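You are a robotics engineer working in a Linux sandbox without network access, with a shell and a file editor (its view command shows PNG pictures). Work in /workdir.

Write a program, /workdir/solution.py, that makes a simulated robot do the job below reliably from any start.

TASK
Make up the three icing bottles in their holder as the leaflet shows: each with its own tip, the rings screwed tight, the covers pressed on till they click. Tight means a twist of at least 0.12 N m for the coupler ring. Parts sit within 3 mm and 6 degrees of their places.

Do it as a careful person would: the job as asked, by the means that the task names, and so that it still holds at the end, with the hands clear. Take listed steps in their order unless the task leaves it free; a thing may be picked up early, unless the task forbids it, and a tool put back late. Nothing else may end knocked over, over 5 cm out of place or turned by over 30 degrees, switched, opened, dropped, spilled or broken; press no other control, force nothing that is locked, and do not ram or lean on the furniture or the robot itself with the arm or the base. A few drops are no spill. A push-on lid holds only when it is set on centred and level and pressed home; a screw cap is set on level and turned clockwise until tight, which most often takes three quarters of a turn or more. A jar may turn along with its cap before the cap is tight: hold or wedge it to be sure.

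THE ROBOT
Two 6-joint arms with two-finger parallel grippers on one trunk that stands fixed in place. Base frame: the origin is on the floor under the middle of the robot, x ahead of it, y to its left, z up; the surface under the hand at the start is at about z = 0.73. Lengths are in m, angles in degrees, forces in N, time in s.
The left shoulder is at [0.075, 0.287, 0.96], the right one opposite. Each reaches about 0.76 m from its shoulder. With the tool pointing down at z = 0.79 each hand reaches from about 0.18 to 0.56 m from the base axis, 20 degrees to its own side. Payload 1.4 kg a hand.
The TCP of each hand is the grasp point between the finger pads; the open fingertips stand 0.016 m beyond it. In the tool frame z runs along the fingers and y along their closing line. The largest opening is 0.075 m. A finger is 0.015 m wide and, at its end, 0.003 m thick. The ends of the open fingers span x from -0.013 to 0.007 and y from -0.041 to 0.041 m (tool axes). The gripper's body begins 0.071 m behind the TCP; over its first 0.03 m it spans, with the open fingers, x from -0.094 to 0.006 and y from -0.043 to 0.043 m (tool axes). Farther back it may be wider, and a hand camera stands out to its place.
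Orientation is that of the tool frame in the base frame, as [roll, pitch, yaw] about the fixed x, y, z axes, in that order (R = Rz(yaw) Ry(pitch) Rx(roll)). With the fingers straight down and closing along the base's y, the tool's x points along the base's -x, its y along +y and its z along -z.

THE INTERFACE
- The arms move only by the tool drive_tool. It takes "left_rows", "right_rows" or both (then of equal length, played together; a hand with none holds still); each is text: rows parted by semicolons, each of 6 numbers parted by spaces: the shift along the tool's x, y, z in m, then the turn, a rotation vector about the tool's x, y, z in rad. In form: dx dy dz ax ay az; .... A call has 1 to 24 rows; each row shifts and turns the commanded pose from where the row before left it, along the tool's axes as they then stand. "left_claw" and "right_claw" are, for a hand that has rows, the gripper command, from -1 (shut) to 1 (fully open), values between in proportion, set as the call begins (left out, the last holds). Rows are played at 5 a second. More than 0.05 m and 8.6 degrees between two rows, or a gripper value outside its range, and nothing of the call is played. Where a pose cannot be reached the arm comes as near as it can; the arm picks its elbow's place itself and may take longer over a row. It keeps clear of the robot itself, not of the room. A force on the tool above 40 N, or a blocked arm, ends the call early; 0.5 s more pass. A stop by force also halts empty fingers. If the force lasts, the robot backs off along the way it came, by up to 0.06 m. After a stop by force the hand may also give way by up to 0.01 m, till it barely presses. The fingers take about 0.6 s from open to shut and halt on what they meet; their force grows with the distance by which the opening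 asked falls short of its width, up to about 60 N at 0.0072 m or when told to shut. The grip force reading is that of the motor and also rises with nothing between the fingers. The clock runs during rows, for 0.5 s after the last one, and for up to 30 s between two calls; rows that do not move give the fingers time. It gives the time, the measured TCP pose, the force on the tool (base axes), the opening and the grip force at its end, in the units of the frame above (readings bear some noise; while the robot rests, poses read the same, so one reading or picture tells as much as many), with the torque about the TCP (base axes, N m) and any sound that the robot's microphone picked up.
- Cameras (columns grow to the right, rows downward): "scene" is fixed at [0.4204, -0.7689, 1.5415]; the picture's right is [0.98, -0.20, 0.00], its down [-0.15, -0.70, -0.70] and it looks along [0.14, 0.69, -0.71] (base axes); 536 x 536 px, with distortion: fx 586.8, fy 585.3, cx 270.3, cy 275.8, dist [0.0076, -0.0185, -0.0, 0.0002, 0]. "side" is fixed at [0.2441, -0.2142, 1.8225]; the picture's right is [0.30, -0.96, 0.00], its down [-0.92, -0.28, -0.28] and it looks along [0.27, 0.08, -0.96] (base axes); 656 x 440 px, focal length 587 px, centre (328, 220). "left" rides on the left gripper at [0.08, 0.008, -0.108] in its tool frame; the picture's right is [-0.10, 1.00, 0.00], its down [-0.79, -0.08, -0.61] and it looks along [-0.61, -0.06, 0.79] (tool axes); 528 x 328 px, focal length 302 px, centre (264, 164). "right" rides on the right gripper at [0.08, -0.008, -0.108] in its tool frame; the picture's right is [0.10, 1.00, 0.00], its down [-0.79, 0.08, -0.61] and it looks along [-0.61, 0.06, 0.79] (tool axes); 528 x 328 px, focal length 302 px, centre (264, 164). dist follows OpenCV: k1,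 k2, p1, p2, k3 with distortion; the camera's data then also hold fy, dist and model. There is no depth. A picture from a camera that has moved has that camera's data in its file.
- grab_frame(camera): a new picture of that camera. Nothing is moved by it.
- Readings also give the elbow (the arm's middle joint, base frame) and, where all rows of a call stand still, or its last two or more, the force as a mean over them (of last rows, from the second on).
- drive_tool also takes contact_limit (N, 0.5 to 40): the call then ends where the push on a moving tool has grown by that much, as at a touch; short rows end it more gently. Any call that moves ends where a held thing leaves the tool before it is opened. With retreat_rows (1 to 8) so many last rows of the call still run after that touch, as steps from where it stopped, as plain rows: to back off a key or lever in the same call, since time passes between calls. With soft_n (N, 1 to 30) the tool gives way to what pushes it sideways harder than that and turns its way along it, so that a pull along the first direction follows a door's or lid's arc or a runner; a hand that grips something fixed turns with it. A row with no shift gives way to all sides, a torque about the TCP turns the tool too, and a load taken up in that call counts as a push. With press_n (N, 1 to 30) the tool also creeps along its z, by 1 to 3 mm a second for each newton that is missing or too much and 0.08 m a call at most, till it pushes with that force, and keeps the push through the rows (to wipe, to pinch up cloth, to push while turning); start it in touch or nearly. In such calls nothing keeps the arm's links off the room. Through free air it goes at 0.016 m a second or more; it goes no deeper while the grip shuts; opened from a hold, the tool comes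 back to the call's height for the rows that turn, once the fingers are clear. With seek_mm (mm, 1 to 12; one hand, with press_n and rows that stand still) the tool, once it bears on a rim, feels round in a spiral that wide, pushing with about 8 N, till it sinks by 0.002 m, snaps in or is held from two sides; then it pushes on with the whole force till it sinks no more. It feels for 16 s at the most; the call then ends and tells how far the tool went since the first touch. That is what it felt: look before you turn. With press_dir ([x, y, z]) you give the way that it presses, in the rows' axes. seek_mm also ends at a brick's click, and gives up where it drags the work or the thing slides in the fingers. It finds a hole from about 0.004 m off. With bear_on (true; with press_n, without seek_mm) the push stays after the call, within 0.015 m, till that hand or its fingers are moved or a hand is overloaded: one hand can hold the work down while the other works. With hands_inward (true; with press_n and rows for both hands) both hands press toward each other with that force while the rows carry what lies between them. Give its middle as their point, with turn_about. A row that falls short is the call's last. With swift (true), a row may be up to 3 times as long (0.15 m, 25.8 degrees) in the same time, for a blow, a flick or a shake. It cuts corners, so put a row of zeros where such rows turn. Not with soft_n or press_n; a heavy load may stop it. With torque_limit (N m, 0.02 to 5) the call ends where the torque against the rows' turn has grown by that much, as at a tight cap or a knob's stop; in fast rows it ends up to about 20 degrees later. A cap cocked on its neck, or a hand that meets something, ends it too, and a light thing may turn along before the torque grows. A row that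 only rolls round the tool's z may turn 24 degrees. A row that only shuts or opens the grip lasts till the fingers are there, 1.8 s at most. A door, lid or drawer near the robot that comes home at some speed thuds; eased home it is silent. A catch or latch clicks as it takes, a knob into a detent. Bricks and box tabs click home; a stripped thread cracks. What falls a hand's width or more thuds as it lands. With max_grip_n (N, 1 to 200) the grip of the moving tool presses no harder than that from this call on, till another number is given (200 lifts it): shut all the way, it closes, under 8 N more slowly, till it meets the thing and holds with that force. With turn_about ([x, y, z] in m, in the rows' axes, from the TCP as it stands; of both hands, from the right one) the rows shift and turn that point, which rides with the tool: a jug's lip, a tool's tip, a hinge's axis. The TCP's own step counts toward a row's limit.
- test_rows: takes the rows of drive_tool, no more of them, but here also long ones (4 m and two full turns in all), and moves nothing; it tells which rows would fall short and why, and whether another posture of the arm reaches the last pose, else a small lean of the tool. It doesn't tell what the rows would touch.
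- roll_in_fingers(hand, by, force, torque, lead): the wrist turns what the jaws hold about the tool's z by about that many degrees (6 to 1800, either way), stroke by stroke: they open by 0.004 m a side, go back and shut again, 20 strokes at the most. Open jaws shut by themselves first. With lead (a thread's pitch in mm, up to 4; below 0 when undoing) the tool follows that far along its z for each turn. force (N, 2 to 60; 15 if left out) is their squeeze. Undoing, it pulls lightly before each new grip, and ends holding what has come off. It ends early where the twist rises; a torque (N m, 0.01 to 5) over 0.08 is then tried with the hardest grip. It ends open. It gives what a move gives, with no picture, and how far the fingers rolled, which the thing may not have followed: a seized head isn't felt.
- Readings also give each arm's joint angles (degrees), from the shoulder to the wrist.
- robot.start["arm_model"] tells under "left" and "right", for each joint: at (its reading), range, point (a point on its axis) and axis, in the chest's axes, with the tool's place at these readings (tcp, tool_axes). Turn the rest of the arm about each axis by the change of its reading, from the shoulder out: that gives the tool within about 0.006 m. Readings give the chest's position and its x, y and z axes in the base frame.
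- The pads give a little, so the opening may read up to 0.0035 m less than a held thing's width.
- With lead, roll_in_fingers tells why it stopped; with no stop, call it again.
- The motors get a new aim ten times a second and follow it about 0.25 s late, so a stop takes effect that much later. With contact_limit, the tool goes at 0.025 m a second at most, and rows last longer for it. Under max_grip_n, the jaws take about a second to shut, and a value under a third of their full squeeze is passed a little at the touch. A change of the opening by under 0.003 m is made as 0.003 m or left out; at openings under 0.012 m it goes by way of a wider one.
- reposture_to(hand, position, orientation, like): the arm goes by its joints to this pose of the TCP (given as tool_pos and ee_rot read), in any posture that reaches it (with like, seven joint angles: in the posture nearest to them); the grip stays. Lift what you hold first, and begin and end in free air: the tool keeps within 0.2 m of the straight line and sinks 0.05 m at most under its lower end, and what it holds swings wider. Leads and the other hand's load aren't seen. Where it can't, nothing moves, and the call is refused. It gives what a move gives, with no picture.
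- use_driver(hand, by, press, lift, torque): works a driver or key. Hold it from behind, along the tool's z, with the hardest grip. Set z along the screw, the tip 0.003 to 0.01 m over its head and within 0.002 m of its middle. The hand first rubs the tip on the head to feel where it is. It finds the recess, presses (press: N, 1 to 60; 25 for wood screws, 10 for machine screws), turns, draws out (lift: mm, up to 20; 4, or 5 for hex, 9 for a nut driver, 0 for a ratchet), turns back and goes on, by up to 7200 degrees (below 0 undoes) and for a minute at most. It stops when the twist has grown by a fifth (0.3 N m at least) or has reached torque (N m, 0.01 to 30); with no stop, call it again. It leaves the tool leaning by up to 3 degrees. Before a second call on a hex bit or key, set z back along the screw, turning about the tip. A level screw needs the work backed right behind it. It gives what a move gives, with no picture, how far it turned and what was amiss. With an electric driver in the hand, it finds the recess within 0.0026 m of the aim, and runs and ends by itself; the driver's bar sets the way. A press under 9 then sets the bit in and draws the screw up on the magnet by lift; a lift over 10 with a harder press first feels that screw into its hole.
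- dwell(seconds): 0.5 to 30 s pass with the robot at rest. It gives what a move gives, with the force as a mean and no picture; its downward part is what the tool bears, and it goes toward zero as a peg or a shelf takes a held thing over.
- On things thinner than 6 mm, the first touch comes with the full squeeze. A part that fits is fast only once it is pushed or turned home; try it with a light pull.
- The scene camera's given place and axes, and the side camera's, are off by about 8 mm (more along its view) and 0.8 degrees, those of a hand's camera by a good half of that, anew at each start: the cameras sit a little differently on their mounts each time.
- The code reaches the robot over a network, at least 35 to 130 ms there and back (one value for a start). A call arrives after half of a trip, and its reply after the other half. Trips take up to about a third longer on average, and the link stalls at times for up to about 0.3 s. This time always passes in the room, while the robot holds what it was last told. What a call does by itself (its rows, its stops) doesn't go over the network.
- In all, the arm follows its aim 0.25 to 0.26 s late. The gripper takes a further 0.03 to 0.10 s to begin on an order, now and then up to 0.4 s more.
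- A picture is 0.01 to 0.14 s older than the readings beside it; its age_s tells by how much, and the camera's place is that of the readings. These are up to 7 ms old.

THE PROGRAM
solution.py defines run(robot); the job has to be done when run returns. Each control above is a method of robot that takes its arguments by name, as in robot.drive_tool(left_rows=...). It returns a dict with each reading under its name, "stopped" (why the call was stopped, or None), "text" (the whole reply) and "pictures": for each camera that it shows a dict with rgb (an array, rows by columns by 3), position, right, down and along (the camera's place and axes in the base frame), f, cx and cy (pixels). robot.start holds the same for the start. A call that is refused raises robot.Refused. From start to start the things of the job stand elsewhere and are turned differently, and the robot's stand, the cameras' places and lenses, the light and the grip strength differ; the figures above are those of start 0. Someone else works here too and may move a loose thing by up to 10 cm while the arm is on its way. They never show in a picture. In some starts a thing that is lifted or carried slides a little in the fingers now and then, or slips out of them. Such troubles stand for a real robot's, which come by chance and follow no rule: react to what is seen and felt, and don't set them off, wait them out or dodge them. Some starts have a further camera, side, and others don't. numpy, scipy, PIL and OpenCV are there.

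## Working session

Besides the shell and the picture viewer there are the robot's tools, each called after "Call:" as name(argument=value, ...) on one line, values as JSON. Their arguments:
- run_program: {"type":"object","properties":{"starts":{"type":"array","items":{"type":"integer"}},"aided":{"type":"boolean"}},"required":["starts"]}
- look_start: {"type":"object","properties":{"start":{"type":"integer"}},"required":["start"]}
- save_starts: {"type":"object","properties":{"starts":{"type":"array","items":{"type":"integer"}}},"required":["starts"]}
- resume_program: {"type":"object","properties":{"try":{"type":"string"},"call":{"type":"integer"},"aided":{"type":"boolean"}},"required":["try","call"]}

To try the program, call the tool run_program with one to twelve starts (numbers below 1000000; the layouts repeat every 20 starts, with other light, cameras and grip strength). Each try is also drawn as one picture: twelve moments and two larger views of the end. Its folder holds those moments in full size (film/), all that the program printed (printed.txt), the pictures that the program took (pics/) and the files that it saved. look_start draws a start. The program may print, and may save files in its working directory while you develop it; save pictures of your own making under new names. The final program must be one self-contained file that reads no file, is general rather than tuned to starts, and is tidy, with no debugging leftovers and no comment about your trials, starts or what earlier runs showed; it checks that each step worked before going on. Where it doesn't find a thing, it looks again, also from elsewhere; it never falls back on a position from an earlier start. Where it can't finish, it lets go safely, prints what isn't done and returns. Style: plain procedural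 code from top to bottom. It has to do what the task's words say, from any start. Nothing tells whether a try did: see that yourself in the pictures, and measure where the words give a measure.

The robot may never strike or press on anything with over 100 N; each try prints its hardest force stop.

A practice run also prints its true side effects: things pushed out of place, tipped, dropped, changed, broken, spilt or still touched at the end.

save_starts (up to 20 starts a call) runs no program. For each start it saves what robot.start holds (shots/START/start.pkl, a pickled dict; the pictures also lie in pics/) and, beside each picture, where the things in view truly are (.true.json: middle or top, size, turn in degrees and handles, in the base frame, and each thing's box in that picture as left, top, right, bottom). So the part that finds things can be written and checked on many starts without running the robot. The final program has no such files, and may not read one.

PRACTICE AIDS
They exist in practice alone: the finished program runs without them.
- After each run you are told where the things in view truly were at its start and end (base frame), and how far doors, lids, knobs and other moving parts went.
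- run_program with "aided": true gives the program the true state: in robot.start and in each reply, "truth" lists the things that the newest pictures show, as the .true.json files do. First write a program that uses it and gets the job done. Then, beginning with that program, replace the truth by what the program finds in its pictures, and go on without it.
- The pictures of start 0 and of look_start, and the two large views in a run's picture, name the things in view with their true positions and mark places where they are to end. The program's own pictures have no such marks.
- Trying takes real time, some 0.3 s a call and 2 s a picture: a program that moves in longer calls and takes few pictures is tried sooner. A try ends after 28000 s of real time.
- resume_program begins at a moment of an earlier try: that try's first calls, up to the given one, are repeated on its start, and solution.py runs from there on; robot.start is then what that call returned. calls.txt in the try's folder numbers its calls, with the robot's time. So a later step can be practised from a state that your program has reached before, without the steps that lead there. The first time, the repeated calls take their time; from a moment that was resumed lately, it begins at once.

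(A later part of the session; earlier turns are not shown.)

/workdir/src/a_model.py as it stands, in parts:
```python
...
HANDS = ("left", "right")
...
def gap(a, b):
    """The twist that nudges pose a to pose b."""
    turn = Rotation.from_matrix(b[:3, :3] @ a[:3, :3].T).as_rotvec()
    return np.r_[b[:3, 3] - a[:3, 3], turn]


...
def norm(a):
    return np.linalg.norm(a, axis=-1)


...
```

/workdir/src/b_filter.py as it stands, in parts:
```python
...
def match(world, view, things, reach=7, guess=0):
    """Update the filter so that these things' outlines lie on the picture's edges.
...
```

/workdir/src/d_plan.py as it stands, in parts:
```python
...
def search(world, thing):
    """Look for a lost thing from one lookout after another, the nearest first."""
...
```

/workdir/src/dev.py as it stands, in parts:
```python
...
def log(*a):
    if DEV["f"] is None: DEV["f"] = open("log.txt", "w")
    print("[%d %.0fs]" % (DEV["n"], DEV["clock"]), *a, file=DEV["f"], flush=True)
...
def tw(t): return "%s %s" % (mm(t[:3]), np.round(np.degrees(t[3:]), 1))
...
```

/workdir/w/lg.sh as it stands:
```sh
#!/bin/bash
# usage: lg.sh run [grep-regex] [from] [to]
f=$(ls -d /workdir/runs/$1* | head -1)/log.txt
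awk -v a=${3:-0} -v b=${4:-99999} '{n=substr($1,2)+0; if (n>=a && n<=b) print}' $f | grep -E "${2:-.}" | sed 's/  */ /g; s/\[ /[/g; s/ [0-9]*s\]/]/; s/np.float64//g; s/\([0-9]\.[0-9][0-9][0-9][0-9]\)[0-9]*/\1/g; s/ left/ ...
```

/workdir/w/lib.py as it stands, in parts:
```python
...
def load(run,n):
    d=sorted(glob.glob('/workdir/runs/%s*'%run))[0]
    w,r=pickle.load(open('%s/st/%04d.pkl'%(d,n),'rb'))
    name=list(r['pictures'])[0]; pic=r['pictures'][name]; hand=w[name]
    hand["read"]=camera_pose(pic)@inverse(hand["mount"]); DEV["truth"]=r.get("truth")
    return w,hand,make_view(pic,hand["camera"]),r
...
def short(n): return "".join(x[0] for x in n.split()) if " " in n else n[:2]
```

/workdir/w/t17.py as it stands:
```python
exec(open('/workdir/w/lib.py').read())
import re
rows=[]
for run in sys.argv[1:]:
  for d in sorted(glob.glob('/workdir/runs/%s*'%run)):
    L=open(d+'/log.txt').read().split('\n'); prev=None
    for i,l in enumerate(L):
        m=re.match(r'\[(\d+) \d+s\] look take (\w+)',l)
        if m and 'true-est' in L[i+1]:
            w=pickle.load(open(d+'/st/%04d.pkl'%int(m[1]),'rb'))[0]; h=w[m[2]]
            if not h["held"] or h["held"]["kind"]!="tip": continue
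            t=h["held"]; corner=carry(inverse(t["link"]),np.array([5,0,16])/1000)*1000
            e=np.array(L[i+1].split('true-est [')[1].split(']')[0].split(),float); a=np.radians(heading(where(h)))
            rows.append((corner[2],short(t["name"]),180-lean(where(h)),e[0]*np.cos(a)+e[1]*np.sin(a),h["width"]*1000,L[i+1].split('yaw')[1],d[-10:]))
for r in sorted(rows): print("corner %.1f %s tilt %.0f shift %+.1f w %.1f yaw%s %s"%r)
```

```bash
cd /workdir; for s in 100 101 102 103 104 105 106 107 111 112 117 118; do echo "== $s  clicks: $(grep -c 'heard' runs/024_start$s/log.txt) tight: $(grep -c 'twist_tight.*True' runs/024_start$s/log.txt) printed: $(cat runs/024_start$s/printed.txt | wc -c)"; W=150 w/lg.sh 024_start$s 'TROUBLE|recall|REPLY|beat 0\.[1-9]' | grep -v "heard\|twist against\|torque"; done; python3 w/t17.py 024 | tail -40
```

```text
== 100  clicks: 3 tight: 3 printed: 0
[16] find (0) pink bottle beat 0.60 -> {} pb est [580.4 334.7 793.5] lean 0.0 true-est [1.6 0.3 -0.5] yaw -84.0 tilt 0
[21] find (0) cover 1 beat 0.20 -> {} c1 est [447.2 -286.1 748. ] lean 0.0 true-est [-0.2 1.1 0. ] yaw 180.0 tilt 0
[29] find (0) holder beat 0.61 -> {} ho est [532. 35. 761.] lean 0.0 true-est [0. -0. 0.] yaw -90.0 tilt 0
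[29] find (0) pink bottle beat 0.59 -> {} pb est [581.4 334.9 793.5] lean 0.0 true-est [0.6 0.1 -0.5] yaw -84.0 tilt 0
[31] find (0) pink bottle beat 0.54 -> {} pb est [581.6 335. 793.5] lean 0.0 true-est [0.4 0. -0.5] yaw -84.0 tilt 0
[42] find (0) gold tip beat 0.64 -> {} gt est [596.6 -150.2 759. ] lean 0.0 true-est [0.4 0.2 0. ] yaw -90.0 tilt 0
[115] find (0) ring 3 beat 0.63 -> {} r3 est [597.1 -220.6 746. ] lean 0.0 true-est [-0.1 0.6 0. ] yaw 180.0 tilt 0
[169] find (0) silver tip beat 0.46 -> {} st est [446.6 -149.4 758.9] lean 0.0 true-est [0.4 -0.6 0.1] yaw -90.0 tilt 0
[175] find (0) silver tip beat 0.52 -> {} st est [446.6 -149.4 758.9] lean 0.0 true-est [0.4 -0.6 0.1] yaw -90.0 tilt 0
[205] find (0) ring 3 beat 0.65 -> {} r3 est [596.7 -220.5 745.9] lean 0.0 true-est [0.3 0.5 0.1] yaw 180.0 tilt 0
[289] find (0) holder beat 0.64 -> {} ho est [532. 35. 761.] lean 0.0 true-est [0. -0. 0.] yaw -90.0 tilt 0
[859] find (0) holder beat 0.66 -> {} ho est [533. 35. 761.] lean 0.0 true-est [0. 0. -0.] yaw -90.0 tilt 0
[864] find (0) holder beat 0.66 -> {} ho est [533. 35. 761.] lean 0.0 true-est [0. -0. 0.] yaw -90.0 tilt 0
== 101  clicks: 3 tight: 3 printed: 0
[29] find (0) holder beat 0.58 -> {} ho est [532. 35. 761.] lean 0.0 true-est [0. 0. -0.] yaw -90.0 tilt 0
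[71] find (0) ring 3 beat 0.47 -> {} r3 est [521.9 -219.7 746. ] lean 0.0 true-est [0.1 -0.3 -0. ] yaw 180.0 tilt 0
[189] find (0) black tip beat 0.20 -> 0.84 bt est [551.6 -169.4 759. ] lean 0.0 true-est [0.4 -0.6 0. ] yaw -89.0 tilt 0
[189] TROUBLE the black tip is not where it was
== 102  clicks: 3 tight: 3 printed: 0
[16] find (0) pink bottle beat 0.65 -> {} pb est [580.1 335. 793.5] lean 0.0 true-est [1.9 -0. -0.5] yaw -84.0 tilt 0
[23] find (0) silver tip beat 0.65 -> {} st est [446.8 -150.3 759. ] lean 0.0 true-est [0.2 0.3 0. ] yaw -90.0 tilt 0
[29] find (0) holder beat 0.52 -> {} ho est [532. 35. 761.] lean 0.0 true-est [0. 0. 0.] yaw -90.0 tilt 0
[42] find (0) black tip beat 0.67 -> {} bt est [521.5 -150.6 759. ] lean 0.0 true-est [0.5 0.6 0. ] yaw -90.0 tilt 0
[71] find (0) pink bottle beat 0.60 -> {} pb est [581.7 335.2 793.5] lean 0.0 true-est [0.3 -0.2 -0.5] yaw -84.0 tilt 0
[174] find (0) silver tip beat 0.61 -> {} st est [447. -150.1 758.9] lean 0.0 true-est [-0. 0.1 0.1] yaw -90.0 tilt 0
[180] find (0) silver tip beat 0.58 -> {} st est [447. -150.2 758.9] lean 0.0 true-est [0. 0.2 0.1] yaw -90.0 tilt 0
[480] find (0) holder beat 0.63 -> {} ho est [532. 35. 761.] lean 0.0 true-est [0. -0. 0.] yaw -90.0 tilt 0
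[506] find (0) holder beat 0.62 -> {} ho est [532. 35. 761.] lean 0.0 true-est [0. -0. 0.] yaw -90.0 tilt 0
[511] find (0) holder beat 0.62 -> {} ho est [532. 35. 761.] lean 0.0 true-est [0. -0. 0.] yaw -90.0 tilt 0
[872] find (0) holder beat 0.65 -> {} ho est [533. 35. 761.] lean 0.0 true-est [0. 0. 0.] yaw -90.0 tilt 0
[877] find (0) holder beat 0.66 -> {} ho est [533. 35. 761.] lean 0.0 true-est [-0. -0. 0.] yaw -90.0 tilt 0
== 103  clicks: 3 tight: 3 printed: 0
[16] find (0) pink bottle beat 0.67 -> {} pb est [580.8 335.6 793.5] lean 0.0 true-est [1.2 -0.6 -0.5] yaw -84.0 tilt 0
[31] find (0) pink bottle beat 0.65 -> {} pb est [581.7 335. 793.5] lean 0.0 true-est [0.3 0. -0.5] yaw -84.0 tilt 0
[39] find (0) black tip beat 0.59 -> {} bt est [521.7 -149.9 759. ] lean 0.0 true-est [0.3 -0.1 0. ] yaw -90.0 tilt 0
[71] find (0) pink bottle beat 0.66 -> {} pb est [581.9 334.9 793.4] lean 0.0 true-est [0.1 0.1 -0.4] yaw -84.0 tilt 0
[170] find (0) silver tip beat 0.58 -> {} st est [447. -149.9 758.9] lean 0.0 true-est [-0. -0.1 0.1] yaw -90.0 tilt 0
[175] find (0) silver tip beat 0.60 -> {} st est [447. -149.9 758.8] lean 0.0 true-est [0. -0.1 0.2] yaw -90.0 tilt 0
[196] find (0) holder beat 0.65 -> {} ho est [532. 35. 761.] lean 0.0 true-est [0. 0. 0.] yaw -90.0 tilt 0
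[465] find (0) holder beat 0.62 -> {} ho est [532. 35. 761.] lean 0.0 true-est [0. 0. 0.] yaw -90.0 tilt 0
[491] find (0) holder beat 0.61 -> {} ho est [532. 35. 761.] lean 0.0 true-est [0. 0. 0.] yaw -90.0 tilt 0
[496] find (0) holder beat 0.60 -> {} ho est [532. 35. 761.] lean 0.0 true-est [-0. -0. 0.] yaw -90.0 tilt 0
[841] find (0) holder beat 0.57 -> {} ho est [533. 35. 761.] lean 0.0 true-est [0. -0. 0.] yaw -90.0 tilt 0
[860] find (0) holder beat 0.59 -> {} ho est [533. 35. 761.] lean 0.0 true-est [0. -0. -0.] yaw -90.0 tilt 0
[865] find (0) holder beat 0.60 -> {} ho est [533. 35. 761.] lean 0.0 true-est [0. -0. 0.] yaw -90.0 tilt 0
== 104  clicks: 3 tight: 3 printed: 0
[21] find (0) ring 3 beat 0.25 -> {} r3 est [446.8 -220.4 746. ] lean 0.0 true-est [0.2 0.4 0. ] yaw 180.0 tilt 0
[31] find (0) pink bottle beat 0.56 -> {} pb est [582.3 335.3 793.5] lean 0.0 true-est [-0.3 -0.3 -0.5] yaw -84.0 tilt 0
[39] find (0) ring 1 beat 0.59 -> 0.85 r1 est [598.6 -222.7 746. ] lean 0.0 true-est [-1.6 2.7 0. ] yaw 180.0 tilt 0
[42] find (0) black tip beat 0.58 -> {} bt est [521.2 -149.8 759. ] lean 0.0 true-est [0.8 -0.2 0. ] yaw -90.0 tilt 0
[180] find (0) silver tip beat 0.50 -> {} st est [446.5 -149.7 758.9] lean 0.0 true-est [0.5 -0.3 0.1] yaw -90.0 tilt 0
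[186] find (0) silver tip beat 0.53 -> {} st est [446.4 -149.7 758.9] lean 0.0 true-est [0.6 -0.3 0.1] yaw -90.0 tilt 0
== 105  clicks: 3 tight: 3 printed: 0
[38] find (0) black tip beat 0.60 -> {} bt est [521.7 -149.8 759. ] lean 0.0 true-est [0.3 -0.2 0. ] yaw -90.0 tilt 0
[41] find (0) black tip beat 0.61 -> {} bt est [521.7 -149.8 759. ] lean 0.0 true-est [0.3 -0.2 0. ] yaw -90.0 tilt 0
[69] find (0) pink bottle beat 0.62 -> {} pb est [581.6 334.9 793.4] lean 0.0 true-est [0.4 0.1 -0.4] yaw -84.0 tilt 0
[170] find (0) silver tip beat 0.62 -> {} st est [447.2 -150. 758.9] lean 0.0 true-est [-0.2 -0. 0.1] yaw -90.0 tilt 0
[175] find (0) silver tip beat 0.53 -> {} st est [447.1 -149.9 758.9] lean 0.0 true-est [-0.1 -0.1 0.1] yaw -90.0 tilt 0
[495] find (0) holder beat 0.66 -> {} ho est [532. 35. 761.] lean 0.0 true-est [-0. -0. 0.] yaw -90.0 tilt 0
== 106  clicks: 3 tight: 3 printed: 0
[31] find (0) pink bottle beat 0.49 -> {} pb est [581.7 334.9 793.5] lean 0.0 true-est [0.3 0.1 -0.5] yaw -84.0 tilt 0
[72] find (0) pink bottle beat 0.57 -> {} pb est [582.3 334.6 793.5] lean 0.0 true-est [-0.3 0.4 -0.5] yaw -84.0 tilt 0
[173] find (0) silver tip beat 0.52 -> {} st est [446.6 -150. 758.9] lean 0.0 true-est [0.4 0. 0.1] yaw -90.0 tilt 0
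[178] find (0) silver tip beat 0.47 -> {} st est [446.5 -150. 758.9] lean 0.0 true-est [0.5 0. 0.1] yaw -90.0 tilt 0
[180] find (0) gold tip beat 0.65 -> {} gt est [596.4 -150.1 758.9] lean 0.0 true-est [0.6 0.1 0.1] yaw -90.0 tilt 0
[224] find (0) holder beat 0.64 -> {} ho est [532. 35. 761.] lean 0.0 true-est [0. 0. -0.] yaw -90.0 tilt 0
[255] find (0) gold tip beat 0.22 -> {} gt est [596.4 -149.9 758.9] lean 0.0 true-est [-86.4 -16.1 0.1] yaw -89.0 tilt 0
[255] TROUBLE the gold tip is not where it was
== 107  clicks: 3 tight: 3 printed: 0
[42] find (0) black tip beat 0.57 -> {} bt est [521.9 -150. 759. ] lean 0.0 true-est [0.1 -0. 0. ] yaw -90.0 tilt 0
[183] find (0) silver tip beat 0.65 -> {} st est [447.3 -149.9 758.9] lean 0.0 true-est [-0.3 -0.1 0.1] yaw -90.0 tilt 0
[188] find (0) silver tip beat 0.60 -> {} st est [447.2 -150. 758.8] lean 0.0 true-est [-0.2 -0. 0.2] yaw -90.0 tilt 0
[870] find (0) cover 1 beat 0.17 -> 0.92 c1 est [477.3 -245.6 747.8] lean 0.0 true-est [5.7 2.6 0.2] yaw -177.0 tilt 0
[870] TROUBLE the cover 1 is not where it was
== 111  clicks: 3 tight: 3 printed: 0
[23] find (0) silver tip beat 0.67 -> {} st est [446.7 -149.6 759. ] lean 0.0 true-est [0.3 -0.4 0. ] yaw -90.0 tilt 0
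[36] find (0) pink bottle beat 0.54 -> {} pb est [581.5 335.1 793.5] lean 0.0 true-est [0.5 -0.1 -0.5] yaw -84.0 tilt 0
[41] find (0) black tip beat 0.61 -> {} bt est [521.5 -150. 759. ] lean 0.0 true-est [0.5 0. 0. ] yaw -90.0 tilt 0
[69] find (0) pink bottle beat 0.64 -> {} pb est [581.7 335.1 793.5] lean 0.0 true-est [0.3 -0.1 -0.5] yaw -84.0 tilt 0
[165] find (0) silver tip beat 0.61 -> {} st est [447. -149.9 758.8] lean 0.0 true-est [-0. -0.1 0.2] yaw -90.0 tilt 0
[170] find (0) silver tip beat 0.55 -> {} st est [447. -149.9 758.8] lean 0.0 true-est [-0. -0.1 0.2] yaw -90.0 tilt 0
[847] recall R [-4.7 -1.7 -18.1] [-1.2 2.2 0.2]
[853] find (0) holder beat 0.52 -> {} ho est [533. 34. 761.] lean 0.0 true-est [0. 0. 0.] yaw -90.0 tilt 0
== 112  clicks: 3 tight: 3 printed: 0
[38] find (0) black tip beat 0.65 -> {} bt est [521.5 -150.1 759. ] lean 0.0 true-est [0.5 0.1 0. ] yaw -90.0 tilt 0
[41] find (0) black tip beat 0.64 -> {} bt est [521.4 -150.1 759. ] lean 0.0 true-est [0.6 0.1 0. ] yaw -90.0 tilt 0
[182] find (0) silver tip beat 0.59 -> {} st est [447. -149.9 758.9] lean 0.0 true-est [-0. -0.1 0.1] yaw -90.0 tilt 0
[189] find (0) silver tip beat 0.55 -> {} st est [447. -150. 758.9] lean 0.0 true-est [-0. 0. 0.1] yaw -90.0 tilt 0
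== 117  clicks: 3 tight: 3 printed: 0
[16] find (0) pink bottle beat 0.60 -> {} pb est [581.2 335.8 793.5] lean 0.0 true-est [0.8 -0.8 -0.5] yaw -84.0 tilt 0
[29] find (0) pink bottle beat 0.60 -> {} pb est [582.4 334.9 793.5] lean 0.0 true-est [-0.4 0.1 -0.5] yaw -84.0 tilt 0
[31] find (0) pink bottle beat 0.48 -> {} pb est [582.5 335. 793.5] lean 0.0 true-est [-0.5 -0. -0.5] yaw -84.0 tilt 0
[37] find (0) pink bottle beat 0.38 -> {} pb est [582.5 335.1 793.5] lean 0.0 true-est [-0.5 -0.1 -0.5] yaw -84.0 tilt 0
[39] find (0) black tip beat 0.52 -> {} bt est [521.8 -149.5 758.9] lean 0.0 true-est [0.2 -0.5 0.1] yaw -90.0 tilt 0
[42] find (0) black tip beat 0.52 -> {} bt est [521.7 -149.5 758.9] lean 0.0 true-est [0.3 -0.5 0.1] yaw -90.0 tilt 0
[171] find (0) silver tip beat 0.61 -> {} st est [447.2 -149.9 758.9] lean 0.0 true-est [-0.2 -0.1 0.1] yaw -90.0 tilt 0
[178] find (0) silver tip beat 0.58 -> {} st est [447.1 -149.8 758.9] lean 0.0 true-est [-0.1 -0.2 0.1] yaw -90.0 tilt 0
[210] find (0) holder beat 0.67 -> {} ho est [532. 35. 761.] lean 0.0 true-est [-0. 0. 0.] yaw -90.0 tilt 0
[297] find (0) holder beat 0.67 -> {} ho est [532. 35. 761.] lean 0.0 true-est [0. 0. 0.] yaw -90.0 tilt 0
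[474] find (0) holder beat 0.56 -> {} ho est [532. 35. 761.] lean 0.0 true-est [0. 0. 0.] yaw -90.0 tilt 0
[499] find (0) holder beat 0.58 -> {} ho est [532. 35. 761.] lean 0.0 true-est [0. 0. 0.] yaw -90.0 tilt 0
[504] find (0) holder beat 0.58 -> {} ho est [532. 35. 761.] lean 0.0 true-est [0. 0. 0.] yaw -90.0 tilt 0
[866] find (0) holder beat 0.59 -> {} ho est [532. 34. 761.] lean 0.1 true-est [0. 0. -0.] yaw -90.0 tilt 0
[883] find (0) holder beat 0.61 -> {} ho est [533. 34. 761.] lean 0.1 true-est [0. 0. -0.] yaw -90.0 tilt 0
[888] find (0) holder beat 0.59 -> {} ho est [533. 34. 761.] lean 0.1 true-est [-0. 0. 0.] yaw -90.0 tilt 0
== 118  clicks: 3 tight: 3 printed: 0
[31] find (0) pink bottle beat 0.62 -> {} pb est [581.5 335. 793.5] lean 0.0 true-est [0.5 0. -0.5] yaw -84.0 tilt 0
[39] find (0) black tip beat 0.60 -> {} bt est [521.6 -149.9 759. ] lean 0.0 true-est [0.4 -0.1 0. ] yaw -90.0 tilt 0
[43] find (0) gold tip beat 0.52 -> {} gt est [596.5 -150. 758.9] lean 0.0 true-est [0.5 0. 0.1] yaw -90.0 tilt 0
[74] find (0) gold tip beat 0.49 -> {} gt est [596.6 -150.1 758.9] lean 0.0 true-est [0.4 0.1 0.1] yaw -90.0 tilt 0
[79] find (0) pink bottle beat 0.58 -> {} pb est [581.6 334.9 793.4] lean 0.0 true-est [0.4 0.1 -0.4] yaw -84.0 tilt 0
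[79] find (0) gold tip beat 0.54 -> {} gt est [596.6 -150.1 758.9] lean 0.0 true-est [0.4 0.1 0.1] yaw -90.0 tilt 0
[180] find (0) silver tip beat 0.55 -> {} st est [446.9 -150.1 758.8] lean 0.0 true-est [0.1 0.1 0.2] yaw -90.0 tilt 0
[185] find (0) silver tip beat 0.57 -> {} st est [446.9 -150.1 758.8] lean 0.0 true-est [0.1 0.1 0.2] yaw -90.0 tilt 0
[233] find (0) holder beat 0.59 -> {} ho est [532. 35. 761.] lean 0.0 true-est [-0. -0. 0.] yaw -90.0 tilt 0
[893] recall R [-3.4 -3. -15. ] [-1.1 2. 0.1]
[897] find (0) holder beat 0.58 -> {} ho est [533. 35. 761.] lean 0.0 true-est [0. -0. 0.] yaw -90.0 tilt 0
corner 3.0 st tilt 29 shift +1.3 w 23.8 yaw -90.0 tilt 1 4_start118
corner 3.1 st tilt 29 shift +0.1 w 23.5 yaw -90.0 tilt 1 4_start100
corner 3.2 st tilt 29 shift +4.9 w 23.0 yaw -98.0 tilt 1 4_start117
corner 3.3 st tilt 34 shift +2.3 w 23.0 yaw -98.0 tilt 0 4_start104
corner 3.8 st tilt 29 shift +2.7 w 25.8 yaw -105.0 tilt 1 4_start111
corner 4.2 gt tilt 45 shift +2.1 w 23.2 yaw -91.0 tilt 0 4_start117
corner 4.3 bt tilt 25 shift +1.9 w 23.5 yaw -90.0 tilt 0 4_start117
corner 4.6 gt tilt 45 shift +1.2 w 23.3 yaw -90.0 tilt 0 4_start105
corner 4.7 st tilt 30 shift +0.7 w 23.5 yaw -90.0 tilt 0 4_start107
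corner 4.9 bt tilt 25 shift +1.0 w 23.1 yaw -92.0 tilt 1 4_start112
corner 4.9 gt tilt 45 shift +0.6 w 23.6 yaw -90.0 tilt 0 4_start111
corner 4.9 bt tilt 24 shift +1.0 w 22.4 yaw -90.0 tilt 1 4_start101
corner 5.1 st tilt 30 shift +0.2 w 23.8 yaw -92.0 tilt 1 4_start105
corner 5.1 st tilt 29 shift +2.9 w 22.6 yaw -104.0 tilt 1 4_start112
corner 5.1 gt tilt 45 shift +1.8 w 22.3 yaw -103.0 tilt 1 4_start112
corner 5.1 gt tilt 45 shift +3.1 w 22.2 yaw -105.0 tilt 1 4_start100
corner 5.2 bt tilt 24 shift +1.5 w 23.6 yaw -91.0 tilt 1 4_start102
corner 5.2 bt tilt 19 shift +0.3 w 23.3 yaw -91.0 tilt 0 4_start106
corner 5.3 gt tilt 44 shift +1.2 w 22.0 yaw -103.0 tilt 1 4_start103
corner 5.4 gt tilt 45 shift +1.5 w 22.3 yaw -99.0 tilt 2 4_start101
corner 5.5 gt tilt 45 shift +1.9 w 23.2 yaw -90.0 tilt 0 4_start104
corner 5.6 st tilt 29 shift -4.0 w 23.2 yaw -82.0 tilt 2 4_start101
corner 5.6 bt tilt 25 shift -0.3 w 25.7 yaw -102.0 tilt 1 4_start100
corner 5.6 gt tilt 45 shift +0.2 w 23.2 yaw -90.0 tilt 0 4_start102
corner 5.6 bt tilt 25 shift +1.0 w 22.2 yaw -90.0 tilt 1 4_start103
corner 5.8 bt tilt 24 shift +1.2 w 22.9 yaw -90.0 tilt 1 4_start107
corner 5.9 bt tilt 24 shift +1.1 w 23.1 yaw -90.0 tilt 0 4_start105
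corner 5.9 bt tilt 25 shift +1.8 w 23.2 yaw -90.0 tilt 0 4_start118
corner 6.0 st tilt 29 shift +2.8 w 23.5 yaw -93.0 tilt 1 4_start103
corner 6.1 bt tilt 25 shift +2.1 w 23.2 yaw -90.0 tilt 0 4_start104
corner 6.6 st tilt 29 shift +0.9 w 23.5 yaw -90.0 tilt 1 4_start106
corner 6.6 gt tilt 45 shift +1.7 w 23.5 yaw -90.0 tilt 0 4_start107
corner 6.7 bt tilt 25 shift +0.7 w 22.8 yaw -90.0 tilt 0 4_start111
corner 7.0 gt tilt 45 shift +1.7 w 23.3 yaw -89.0 tilt 0 4_start106
corner 7.3 st tilt 30 shift -0.1 w 23.6 yaw -90.0 tilt 0 4_start102
corner 8.4 gt tilt 45 shift +0.1 w 22.5 yaw -90.0 tilt 0 4_start118
```

View /workdir/runs/024_start112/film.png

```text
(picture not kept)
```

```bash
cd /workdir && grep -l "slipped\|left the tool\|thud" runs/*/log.txt runs/*/printed.txt 2>/dev/null; grep -h "slipped\|left the tool\|thud" runs/*/log.txt runs/*/printed.txt | cut -c1-260; grep -h "REPLY" runs/024*/log.txt | sed 's/^\[[0-9]* [0-9]*s\]//; s/[0-9.]\+/N/g' | sort | uniq -c | sort -rn | head
cat > w/t20.py <<'EOF'
exec(open('/workdir/w/lib.py').read())
import re
# change of the held thing's estimated link from the look after lifting to the last look before lowering, and the final error
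for run in sys.argv[1:]:
  for d in sorted(glob.glob('/workdir/runs/%s*'%run)):
    L=open(d+'/log.txt').read().split('\n'); first={}; out=[]
    for i,l in enumerate(L):
        m=re.match(r'\[(\d+) \d+s\] look (put|take) (\w+)',l)
        if not m: continue
        w=pickle.load(open(d+'/st/%04d.pkl'%int(m[1]),'rb'))[0]
        for n in HANDS:
            t=w[n]["held"]
            if t:
                first.setdefault(t["name"],[]).append(t["link"])
    for k,v in first.items():
        g=max((gap(v[1],x) for x in v[1:]),key=lambda g:norm(g[:3])/.002+np.degrees(norm(g[3:]))/3)
        if norm(g[:3])>.003 or np.degrees(norm(g[3:]))>4: out.append("%s %s"%(short(k),tw(g)))
    print(d[-8:],out)
EOF
python3 w/t20.py 024
```

```text
runs/009_start0/log.txt
runs/013_start0/log.txt
runs/022_start0/log.txt
[87 118s] REPLY drive_tool stopped in row 6 (left hand): the held thing left the tool; the commanded pose is now the measured one ['stopped in row 6 (left hand): the held thing left the tool; the commanded pose is now the measured one']
[246 316s] REPLY drive_tool None ['heard: thud']
[939 1544s] REPLY drive_tool None ['heard: thud']
     34  REPLY drive_tool None ['heard: snap']
      8  REPLY drive_tool stopped in row N (left hand): the torque grew by the amount asked; the commanded pose is now the measured one ['stopped in row N (left hand): the torque grew by the amount asked; the commanded pose is now the measured one']
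      2  REPLY drive_tool stopped in row N (right hand): the torque grew by the amount asked; the commanded pose is now the measured one ['stopped in row N (right hand): the torque grew by the amount asked; the commanded pose is now the measured one']
      2  REPLY drive_tool stopped in row N (right hand): the arm was blocked; the commanded pose is now the measured one ['heard: snap', 'stopped in row N (right hand): the arm was blocked; the commanded pose is now the measured one']
start100 ['yb [-1.4 -1.1 10.3] [ 0.9 -3.3  0.2]']
start101 []
start102 []
start103 ['yb [0.2 0.2 7.4] [-0.5  0.6 -0.2]', 'gt [2.1 0.  2.9] [0.4 3.7 0.8]', 'r2 [-2.   0.3  0.7] [-0.4  4.1  0.6]']
start104 []
start105 []
start106 ['yb [-1.3 -0.8  7.3] [ 0.7 -3.7  0.1]']
start107 []
start111 ['r1 [ 0.4 -0.1 -0.2] [ 0.7  5.3 -0.7]']
start112 ['yb [ 0.3  1.4 -4. ] [-0.3 -0.7  1.4]']
start117 ['yb [ 4.  -0.8 11.1] [ 0.7 -2.8  0.1]', 'st [-4.7 -0.1  2. ] [ 1.   0.7 -0.5]']
start118 []
```

```bash
cd /workdir && for s in 100 101 102 103 104 105 106 107 111 112 117 118; do echo -n "$s: "; python3 - <<EOF
import re
L=open('runs/024_start$s/log.txt').read().split('\n'); c=0; out=[]
for l in L:
    m=re.search(r'press (\d+) clicks (\d+) (\w+) .* lean ([\d.]+).* F (\[.*?\])',l)
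    if m and int(m[2])>c: c=int(m[2]); out.append("%s N %s tilt %.0f"%(m[1],m[3][0],180-float(m[4])))
print(out)
EOF
done; W=230 w/lg.sh 024_start111 . 832 856; W=230 w/lg.sh 009_start0 . 80 92
```

```text
100: ['20 N r tilt 25', '28 N l tilt 25', '20 N l tilt 20']
101: ['16 N r tilt 25', '32 N l tilt 24', '16 N l tilt 19']
102: ['20 N r tilt 25', '28 N l tilt 24', '20 N l tilt 20']
103: ['16 N r tilt 25', '20 N l tilt 25', '20 N l tilt 20']
104: ['16 N r tilt 25', '24 N l tilt 30', '20 N l tilt 19']
105: ['16 N r tilt 25', '24 N l tilt 25', '32 N l tilt 20']
106: ['16 N r tilt 26', '28 N l tilt 24', '28 N l tilt 20']
107: ['16 N r tilt 26', '24 N l tilt 25', '12 N l tilt 21']
111: ['36 N r tilt 25', '28 N l tilt 25', '24 N l tilt 20']
112: ['20 N r tilt 25', '28 N l tilt 25', '20 N l tilt 20']
117: ['24 N r tilt 25', '20 N l tilt 25', '16 N l tilt 20']
118: ['32 N r tilt 25', '28 N l tilt 25', '32 N l tilt 19']
[835] settle (6) R at [523.4 -53.4 897. ] yaw 30.0 lean 155.0 miss [-0.2 -0.4 -1.1] [0. -0. 0.] lag [1.8 0.1 3.2] [0.3 -0.5 0.2] F [0.9, -0.8, 0.1] w 33.8 g 0.0
[836] set_jaws (1) R at [523. -53.8 895. ] yaw 29.9 lean 155.1 lag [2.2 0.5 5.2] [0.3 -0.6 0.2] F [-0.5, -0.9, 0.8] w 19.8 g 16.2
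[837] play (1) press 12 clicks 0 R at [522.3 -53.5 892.9] yaw 29.7 lean 155.1 lag [-3.2 -3.3 -9.6] [-1.1 1.5 0.2] F [-1.5, -1.3, 2.1] w 19.8 g 18.0
[838] play (1) press 16 clicks 0 R at [522.8 -54.3 893.7] yaw 29.7 lean 155.1 lag [-3.7 -2.4 -10.4] [-1.1 1.5 0.2] F [2.4, 1.7, 2.2] w 19.4 g 23.4
[839] play (1) press 20 clicks 0 R at [522.1 -53.7 893.4] yaw 29.7 lean 155.0 lag [-3. -3.1 -10.1] [-1.1 1.6 0.2] F [-0.6, -0.4, 1.9] w 19.4 g 29.8
[840] play (1) press 24 clicks 0 R at [521.6 -54.2 893. ] yaw 29.6 lean 155.3 lag [-2.5 -2.6 -9.6] [-0.8 1.5 0.3] F [-4.6, -3.2, 0.0] w 19.4 g 29.5
[841] play (1) press 28 clicks 0 R at [521.6 -54.1 893.1] yaw 29.8 lean 155.3 lag [-2.6 -2.7 -9.7] [-0.9 1.4 0.1] F [-2.9, -1.7, 0.2] w 19.4 g 35.9
[842] play (1) press 32 clicks 0 R at [521.7 -54.1 893. ] yaw 29.8 lean 154.9 lag [-2.6 -2.6 -9.8] [-1. 1.8 0.1] F [-1.7, -1.3, 2.2] w 19.4 g 35.5
[843] REPLY drive_tool stopped in row 15 (right hand): the arm was blocked; the commanded pose is now the measured one ['heard: snap', 'stopped in row 15 (right hand): the arm was blocked; the commanded pose is now the measured on
[844] play (2) press 36 clicks 1 R at [522.7 -53. 891.4] yaw 29.7 lean 155.1 lag [0.7 0.3 0.7] [0. -0.2 -0.1] F [-1.6, -0.6, 2.5] w 19.4 g 35.7
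[847] PART cover 1 cp 847
[847] recall R [-4.7 -1.7 -18.1] [-1.2 2.2 0.2]
[848] plan_carry (0) cover 1 ('right', np.int64(35), np.int64(0), np.int64(30))
[851] look take R [0.1 0.4 1.6] [0.3 -0.2 -0.1] ho:56 bo:78 c1:87 0.6s
[851] c1 est [523. -286.2 747.7] lean 0.0 true-est [-1. 1.2 0.3] yaw 180.0 tilt 0
[853] find (0) holder beat 0.52 -> {} ho est [533. 34. 761.] lean 0.0 true-est [0. 0. 0.] yaw -90.0 tilt 0
[853] look take R [0.2 0.4 1.6] [0. -0.2 -0.1] ho:37 bo:82 c1:87 c2:87 1.3s
[853] c1 est [522.7 -286.3 747.7] lean 0.0 true-est [-0.7 1.3 0.3] yaw 180.0 tilt 0
[855] settle (1) R at [505.5 -287.8 757.6] yaw -0.0 lean 145.2 miss [0.4 -0.7 -0.8] [-0.2 -0.2 0. ] lag [1.6 -1.7 -2.1] [-0.5 -0.3 0. ] F [-0.4, -0.8, 0.0] w 42.2 g 0.1
[856] set_jaws (1) R at [505. -288.3 756.3] yaw 0.2 lean 145.4 lag [2. -1.2 -0.7] [-0.3 -0.5 -0.2] F [0.1, 0.1, 0.2] w 20.1 g 8.8
[83] settled True L at [541.1 234.9 803.7] yaw -8.7 lean 160.0 miss [0.1 0.5 -0.1] [0. 0. -0.2] lag [2.3 -3. -1.4] [0.3 -0.3 -0.2] F [-1.2 -0.3 -0.6] w 65.8 g 0.0
[84] shut L at [540.9 234. 803.5] yaw -8.7 lean 160.0 miss [0.3 1.4 0.1] [-0.4 0.1 -0.2] lag [2.5 -2.2 -1.2] [-0.1 -0.2 -0.2] F [-0.7 1.2 0. ] w 42.9 g 15.3
[85] lifted L at [539.6 236.1 815.9] yaw -8.6 lean 160.2 lag [7.2 -2.9 10.1] [-0.2 -1.7 -0.1] F [1.8 -0.7 -1.5] w 42.9 g 15.5
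[86] look held L moved [-0.3 -1.1 -0.1] [0. 0. -0.1] ho:79 bo:81 pb:65 gb:78 1.13s
[86] est [540.3 234.6 805.2] lean 0.0 | true [0.54, 0.234, 0.805] yaw -99.0 tilt 0
[87] REPLY drive_tool stopped in row 6 (left hand): the held thing L the tool; the commanded pose is now the measured one ['stopped in row 6 (left hand): the held thing left the tool; the commanded pose is now the measured one']
[88] look hover L moved [1.2 0.8 -0.4] [0. -0.2 0. ] ho:89 bo:65 pb:23 gb:4 yb:79 0.65s
[89] watch True [393.5 -59.6 897.5] yaw 35.6 lean 130.3
[90] look watch R moved [-1.3 -0.5 0.4] [-0. 0.1 -0.1] ho:76 bo:79 pb:36 gb:20 yb:73 0.93s
[90] est [539.3 138.6 858.3] lean 1.3 | true [0.537, 0.236, 0.793] yaw -98.0 tilt 0
```

```bash
cd /workdir && W=200 w/lg.sh 024_start117 . 28 70 | grep -v "find"; cat runs/024_start117/calls.txt | sed -n 34,44p | cut -c1-400
```

```text
[29] look take L [0.3 -0.2 -0.1] [-0.3 -0. 0.2] ho:16 bo:72 yb:69 gb:67 pb:45 2.5s
[29] yb est [472. 334.9 793.5] lean 0.0 true-est [-0. 0.1 -0.5] yaw -76.0 tilt 0
[31] look take L [0.8 0.4 0. ] [0. 0. -0.] bo:76 yb:76 gb:64 pb:33 0.9s
[31] yb est [472.1 335.2 793.5] lean 0.0 true-est [-0.1 -0.2 -0.5] yaw -76.0 tilt 0
[34] settle (2) L at [470.8 332.5 803.3] yaw 13.8 lean 140.0 miss [0.3 -0.8 0. ] [-0.2 -0.1 -0.2] lag [-0.6 -0.7 -2.6] [0. 0.2 0.1] F [0.1, -0.9, -0.4] w 65.5 g 0.1
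[35] set_jaws (1) L at [470.2 332.2 801.9] yaw 13.9 lean 140.0 lag [-0.1 -0.3 -1.2] [0.1 0.3 -0. ] F [-0.9, 0.0, 1.5] w 42.3 g 25.3
[37] look take L [-0.4 -0.3 -0.8] [-0. 0.1 -0.1] bo:79 yb:54 gb:61 pb:23 1.0s
[37] yb est [479.7 337.4 806.3] lean 1.0 true-est [-2.7 -1.4 -11.3] yaw -76.0 tilt 0
[39] look put L [1. 0.6 -3. ] [0.2 0.8 -0. ] ho:70 bo:69 r3:72 yb:64 bt:37 gt:69 1.3s
[39] yb est [535.7 -46.4 844.7] lean 2.7 true-est [-4.7 -0.6 0.3] yaw -91.0 tilt 1
[40] watch (1) [494.8 -253.2 929. ] yaw 79.7 lean 130.2
[42] look put L [0.3 -0.3 -0.3] [0. -0.1 -0. ] ho:80 bo:74 r3:72 yb:64 bt:36 gt:75 0.8s
[42] yb est [533.4 -48.4 850.4] lean 0.7 true-est [-5.4 -0.6 0.6] yaw -90.0 tilt 3
[43] look put R [-0.4 -1.8 -0.4] [-1.1 -0.5 0. ] ho:66 bo:87 yb:84 gb:80 1.3s
[43] yb est [529.1 -47.8 852. ] lean 2.9 true-est [-0.1 -1.2 -1. ] yaw -90.0 tilt 3
[46] settle (3) L at [526.1 -49.6 865.6] yaw -0.1 lean 140.5 miss [0.5 -0.4 1.4] [-0.3 -0.4 0.1] lag [5.1 -3.5 15.8] [-1.4 -2.3 0.1] F [3.9, -3.8, -2.2] w 42.1 g 28.3
[65] lower (19) bearing 16.6 L at [527.7 -49.5 828.7] yaw 0.1 lean 139.7 miss [-1.1 -0.5 -7.6] [0.2 0.4 -0.1] lag [2.7 -2.6 -3.6] [-0.3 -0.8 0.2] F [-0.9, -0.2, 5.1] w 42.1 g 28.3
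[66] look put L [0.2 -0.6 -0.4] [0.1 -0. -0.1] ho:65 bo:79 r3:72 yb:60 bt:65 gt:79 0.9s
[66] yb est [533.3 -47.4 803. ] lean 2.0 true-est [-0.3 -0.6 -0. ] yaw -90.0 tilt 1
[67] look put R [-1.6 -0.8 0.1] [-0.1 -0.1 -0. ] ho:83 bo:86 yb:76 1.4s
[67] yb est [533.5 -47.4 803. ] lean 1.7 true-est [-0.5 -0.6 -0. ] yaw -90.0 tilt 1
34 61.1 s drive_tool
35 62.8 s drive_tool
36 65.5 s drive_tool
37 65.5 s grab_frame
38 71.7 s drive_tool
39 71.8 s grab_frame
40 77.0 s drive_tool
41 78.6 s drive_tool
42 78.7 s grab_frame
43 79.1 s grab_frame
44 80.4 s drive_tool
```

```bash
cd /workdir && cat > w/t21.py <<'EOF'
import re,glob,sys,collections,numpy as np
def short(n): return "".join(x[0] for x in n.split())
S=collections.defaultdict(list)
for run in sys.argv[1:]:
  for d in sorted(glob.glob('/workdir/runs/%s*'%run)):
    L=open(d+'/log.txt').read().split('\n'); cur=None; looks=[]; tag=d.split('/')[-1].replace('start','')
    for l in L:
        m=re.search(r'PART (\w+ \w+)',l)
        if m: cur=short(m[1]); name=m[1]; kind=cur if 'tip' in name else [k for k in('bottle','ring','cover') if k in name][0]; prev=None
        m=re.match(r'\[(\d+) \d+s\] look (\w+) (\w+)',l)
        if m and cur:
            s=re.search(r' %s:(\d+)'%cur,l); s=int(s[1]) if s else 0; n=int(m[1])
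            if m[2]=="take": S["take "+kind].append((s,tag,n))
            if m[2] in("put","sits_right") and prev and prev[0]==n-1 and prev[1]==m[2]: S[m[2]+" "+kind].append((max(s,prev[2]),tag,n))
            prev=(n,m[2],s)
        m=re.search(r'sits_right .* (True|False) \[(.*?)\] \[(.*?)\]',l)
        if m:
            a=np.array(m[2].split(),float); b=np.array(m[3].split(),float); S["sit mm "+kind].append((-round(np.linalg.norm(a),1),tag,0)); S["sit deg "+kind].append((-round(np.linalg.norm(b[:2]),1),tag,0))
        m=re.search(r'calibrate_camera \(\d+\) ([\d.]+)',l)
        if m: S["calib"].append((float(m[1]),tag,0))
        m=re.search(r'twist_tight \(\d+\) True friction (\S+) height (\S+)',l)
        if m: S["height"].append((-float(m[2]),tag,0)); S["friction"].append((-float(m[1]),tag,0))
        m=re.search(r'settle \((\d+)\)',l)
        if m: S["settle"].append((-int(m[1]),tag,l.split()[0]))
        m=re.search(r'lower \((\d+)\)',l)
        if m: S["lowers "+tag+name].append(1)
for k in sorted(S):
    if k.startswith("lowers"):
        if len(S[k])>1: print(k,len(S[k]))
    else: print(k,len(S[k]),"median",np.median([v[0] for v in S[k]]),["%s %s@%s"%v for v in sorted(S[k])[:5]])
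EOF
python3 w/t21.py 019 023 024
```

```text
calib 88 median 0.81 ['0.72 023_2@0', '0.72 023_7@0', '0.72 023_8@0', '0.72 024_100@0', '0.72 024_112@0']
friction 66 median -0.03 ['-0.06 023_1@0', '-0.06 023_2@0', '-0.05 019_0@0', '-0.05 024_112@0', '-0.05 024_118@0']
height 66 median -89.0 ['-89.6 019_3@0', '-89.6 023_6@0', '-89.5 023_6@0', '-89.5 023_7@0', '-89.4 019_0@0']
lowers 019_0cover 2 2
lowers 023_1ring 1 2
lowers 023_4gold tip 2
lowers 023_4silver tip 6
lowers 023_7gold tip 6
lowers 023_8gold tip 2
lowers 023_8ring 2 2
lowers 023_9ring 2 2
lowers 024_117silver tip 2
put bottle 132 median 79.0 ['68 024_102@66', '71 019_3@63', '71 023_2@42', '71 024_100@66', '72 023_9@43']
put bt 44 median 92.0 ['68 024_106@207', '87 023_2@210', '87 023_6@198', '87 024_100@181', '87 024_117@198']
put cover 128 median 95.0 ['90 024_111@924', '91 024_102@918', '91 024_106@918', '92 019_3@943', '92 023_1@970']
put gt 58 median 80.0 ['68 023_7@405', '72 023_4@388', '74 023_7@271', '74 023_9@298', '75 023_2@271']
put ring 138 median 78.5 ['54 023_4@799', '60 023_4@637', '65 019_3@303', '65 024_104@509', '67 019_3@683']
put st 56 median 86.0 ['70 023_4@289', '71 023_4@240', '74 023_4@228', '74 024_117@222', '75 023_4@243']
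settle 1458 median -2.0 ['-14 024_118@[291', '-12 023_2@[371', '-12 023_5@[507', '-12 023_7@[223', '-12 023_8@[201']
sit deg bottle 66 median -0.4 ['-0.9 024_103@0', '-0.7 019_3@0', '-0.7 023_6@0', '-0.7 024_103@0', '-0.7 024_105@0']
sit deg bt 22 median -0.3 ['-0.6 023_2@0', '-0.5 024_102@0', '-0.4 019_3@0', '-0.4 023_4@0', '-0.4 023_5@0']
sit deg cover 63 median -0.3 ['-0.7 024_104@0', '-0.6 024_106@0', '-0.6 024_111@0', '-0.5 019_3@0', '-0.5 023_1@0']
sit deg gt 22 median -0.5 ['-1.2 024_101@0', '-1.1 024_104@0', '-0.9 024_112@0', '-0.8 023_8@0', '-0.8 023_9@0']
sit deg ring 66 median -0.4 ['-1.6 023_7@0', '-0.9 023_8@0', '-0.8 019_0@0', '-0.8 024_106@0', '-0.8 024_117@0']
sit deg st 22 median -0.5 ['-1.0 023_7@0', '-0.9 023_2@0', '-0.9 024_104@0', '-0.8 019_3@0', '-0.8 024_101@0']
sit mm bottle 66 median -0.6 ['-1.1 023_1@0', '-1.1 024_105@0', '-1.0 024_117@0', '-0.9 023_5@0', '-0.9 024_106@0']
sit mm bt 22 median -0.6 ['-0.9 023_4@0', '-0.9 023_8@0', '-0.9 024_104@0', '-0.8 024_101@0', '-0.8 024_102@0']
sit mm cover 63 median -0.7 ['-1.5 019_3@0', '-1.5 023_1@0', '-1.4 019_3@0', '-1.4 023_7@0', '-1.4 024_111@0']
sit mm gt 22 median -0.6 ['-1.4 024_112@0', '-1.0 023_1@0', '-1.0 023_9@0', '-0.9 023_2@0', '-0.9 024_100@0']
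sit mm ring 66 median -1.1 ['-2.0 023_6@0', '-1.8 023_7@0', '-1.4 023_1@0', '-1.4 023_1@0', '-1.4 023_7@0']
sit mm st 22 median -0.5 ['-1.0 024_101@0', '-0.9 024_105@0', '-0.8 023_7@0', '-0.8 024_111@0', '-0.7 023_4@0']
sits_right bottle 66 median 72.0 ['59 019_3@164', '62 024_100@162', '62 024_102@167', '63 023_4@171', '65 023_5@181']
sits_right bt 22 median 81.0 ['74 023_2@215', '77 023_4@209', '78 023_6@203', '78 024_102@207', '78 024_112@214']
sits_right cover 63 median 94.0 ['89 019_0@1062', '90 024_112@985', '91 019_3@975', '91 023_7@1093', '91 024_100@932']
sits_right gt 22 median 74.5 ['65 023_1@281', '69 019_0@300', '69 024_100@282', '71 024_112@294', '72 024_101@321']
sits_right ring 66 median 81.0 ['48 024_103@335', '67 024_100@670', '73 019_3@536', '73 019_3@714', '73 024_102@661']
sits_right st 22 median 79.0 ['68 023_1@241', '71 023_7@252', '73 019_0@253', '74 024_106@250', '74 024_118@259']
take bottle 198 median 76.0 ['54 024_117@37', '55 019_3@125', '58 024_117@124', '59 023_2@123', '60 024_103@125']
take bt 67 median 76.0 ['71 023_4@178', '72 019_3@171', '72 023_5@193', '72 023_6@177', '73 023_4@176']
take cover 190 median 89.0 ['76 024_102@912', '78 024_100@785', '83 023_6@802', '85 023_5@818', '85 023_8@928']
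take gt 74 median 73.0 ['6 019_0@258', '6 024_106@255', '62 023_7@374', '64 023_1@254', '65 023_4@364']
take ring 210 median 86.0 ['45 023_1@669', '45 023_9@661', '47 023_8@761', '52 023_8@720', '64 024_102@618']
take st 69 median 75.0 ['47 023_4@214', '51 023_4@216', '57 024_104@218', '57 024_118@227', '59 023_2@220']
```

```bash
cd /workdir && python3 - <<'EOF'
import cv2,glob,numpy as np
ims=[]
for s in range(20):
    f=glob.glob('shots/%d/pics/*scene.png'%s)
    im=cv2.imread(f[0]); im=cv2.resize(im,(536,536))[150:536,180:536]; im=cv2.resize(im,(300,325),interpolation=cv2.INTER_AREA); cv2.putText(im,str(s),(3,18),0,.6,(0,255,0),2); ims.append(im)
cv2.imwrite('w/m.png',np.vstack([np.hstack(ims[i:i+5]) for i in range(0,20,5)]))
EOF
```

```text
(no output)
```

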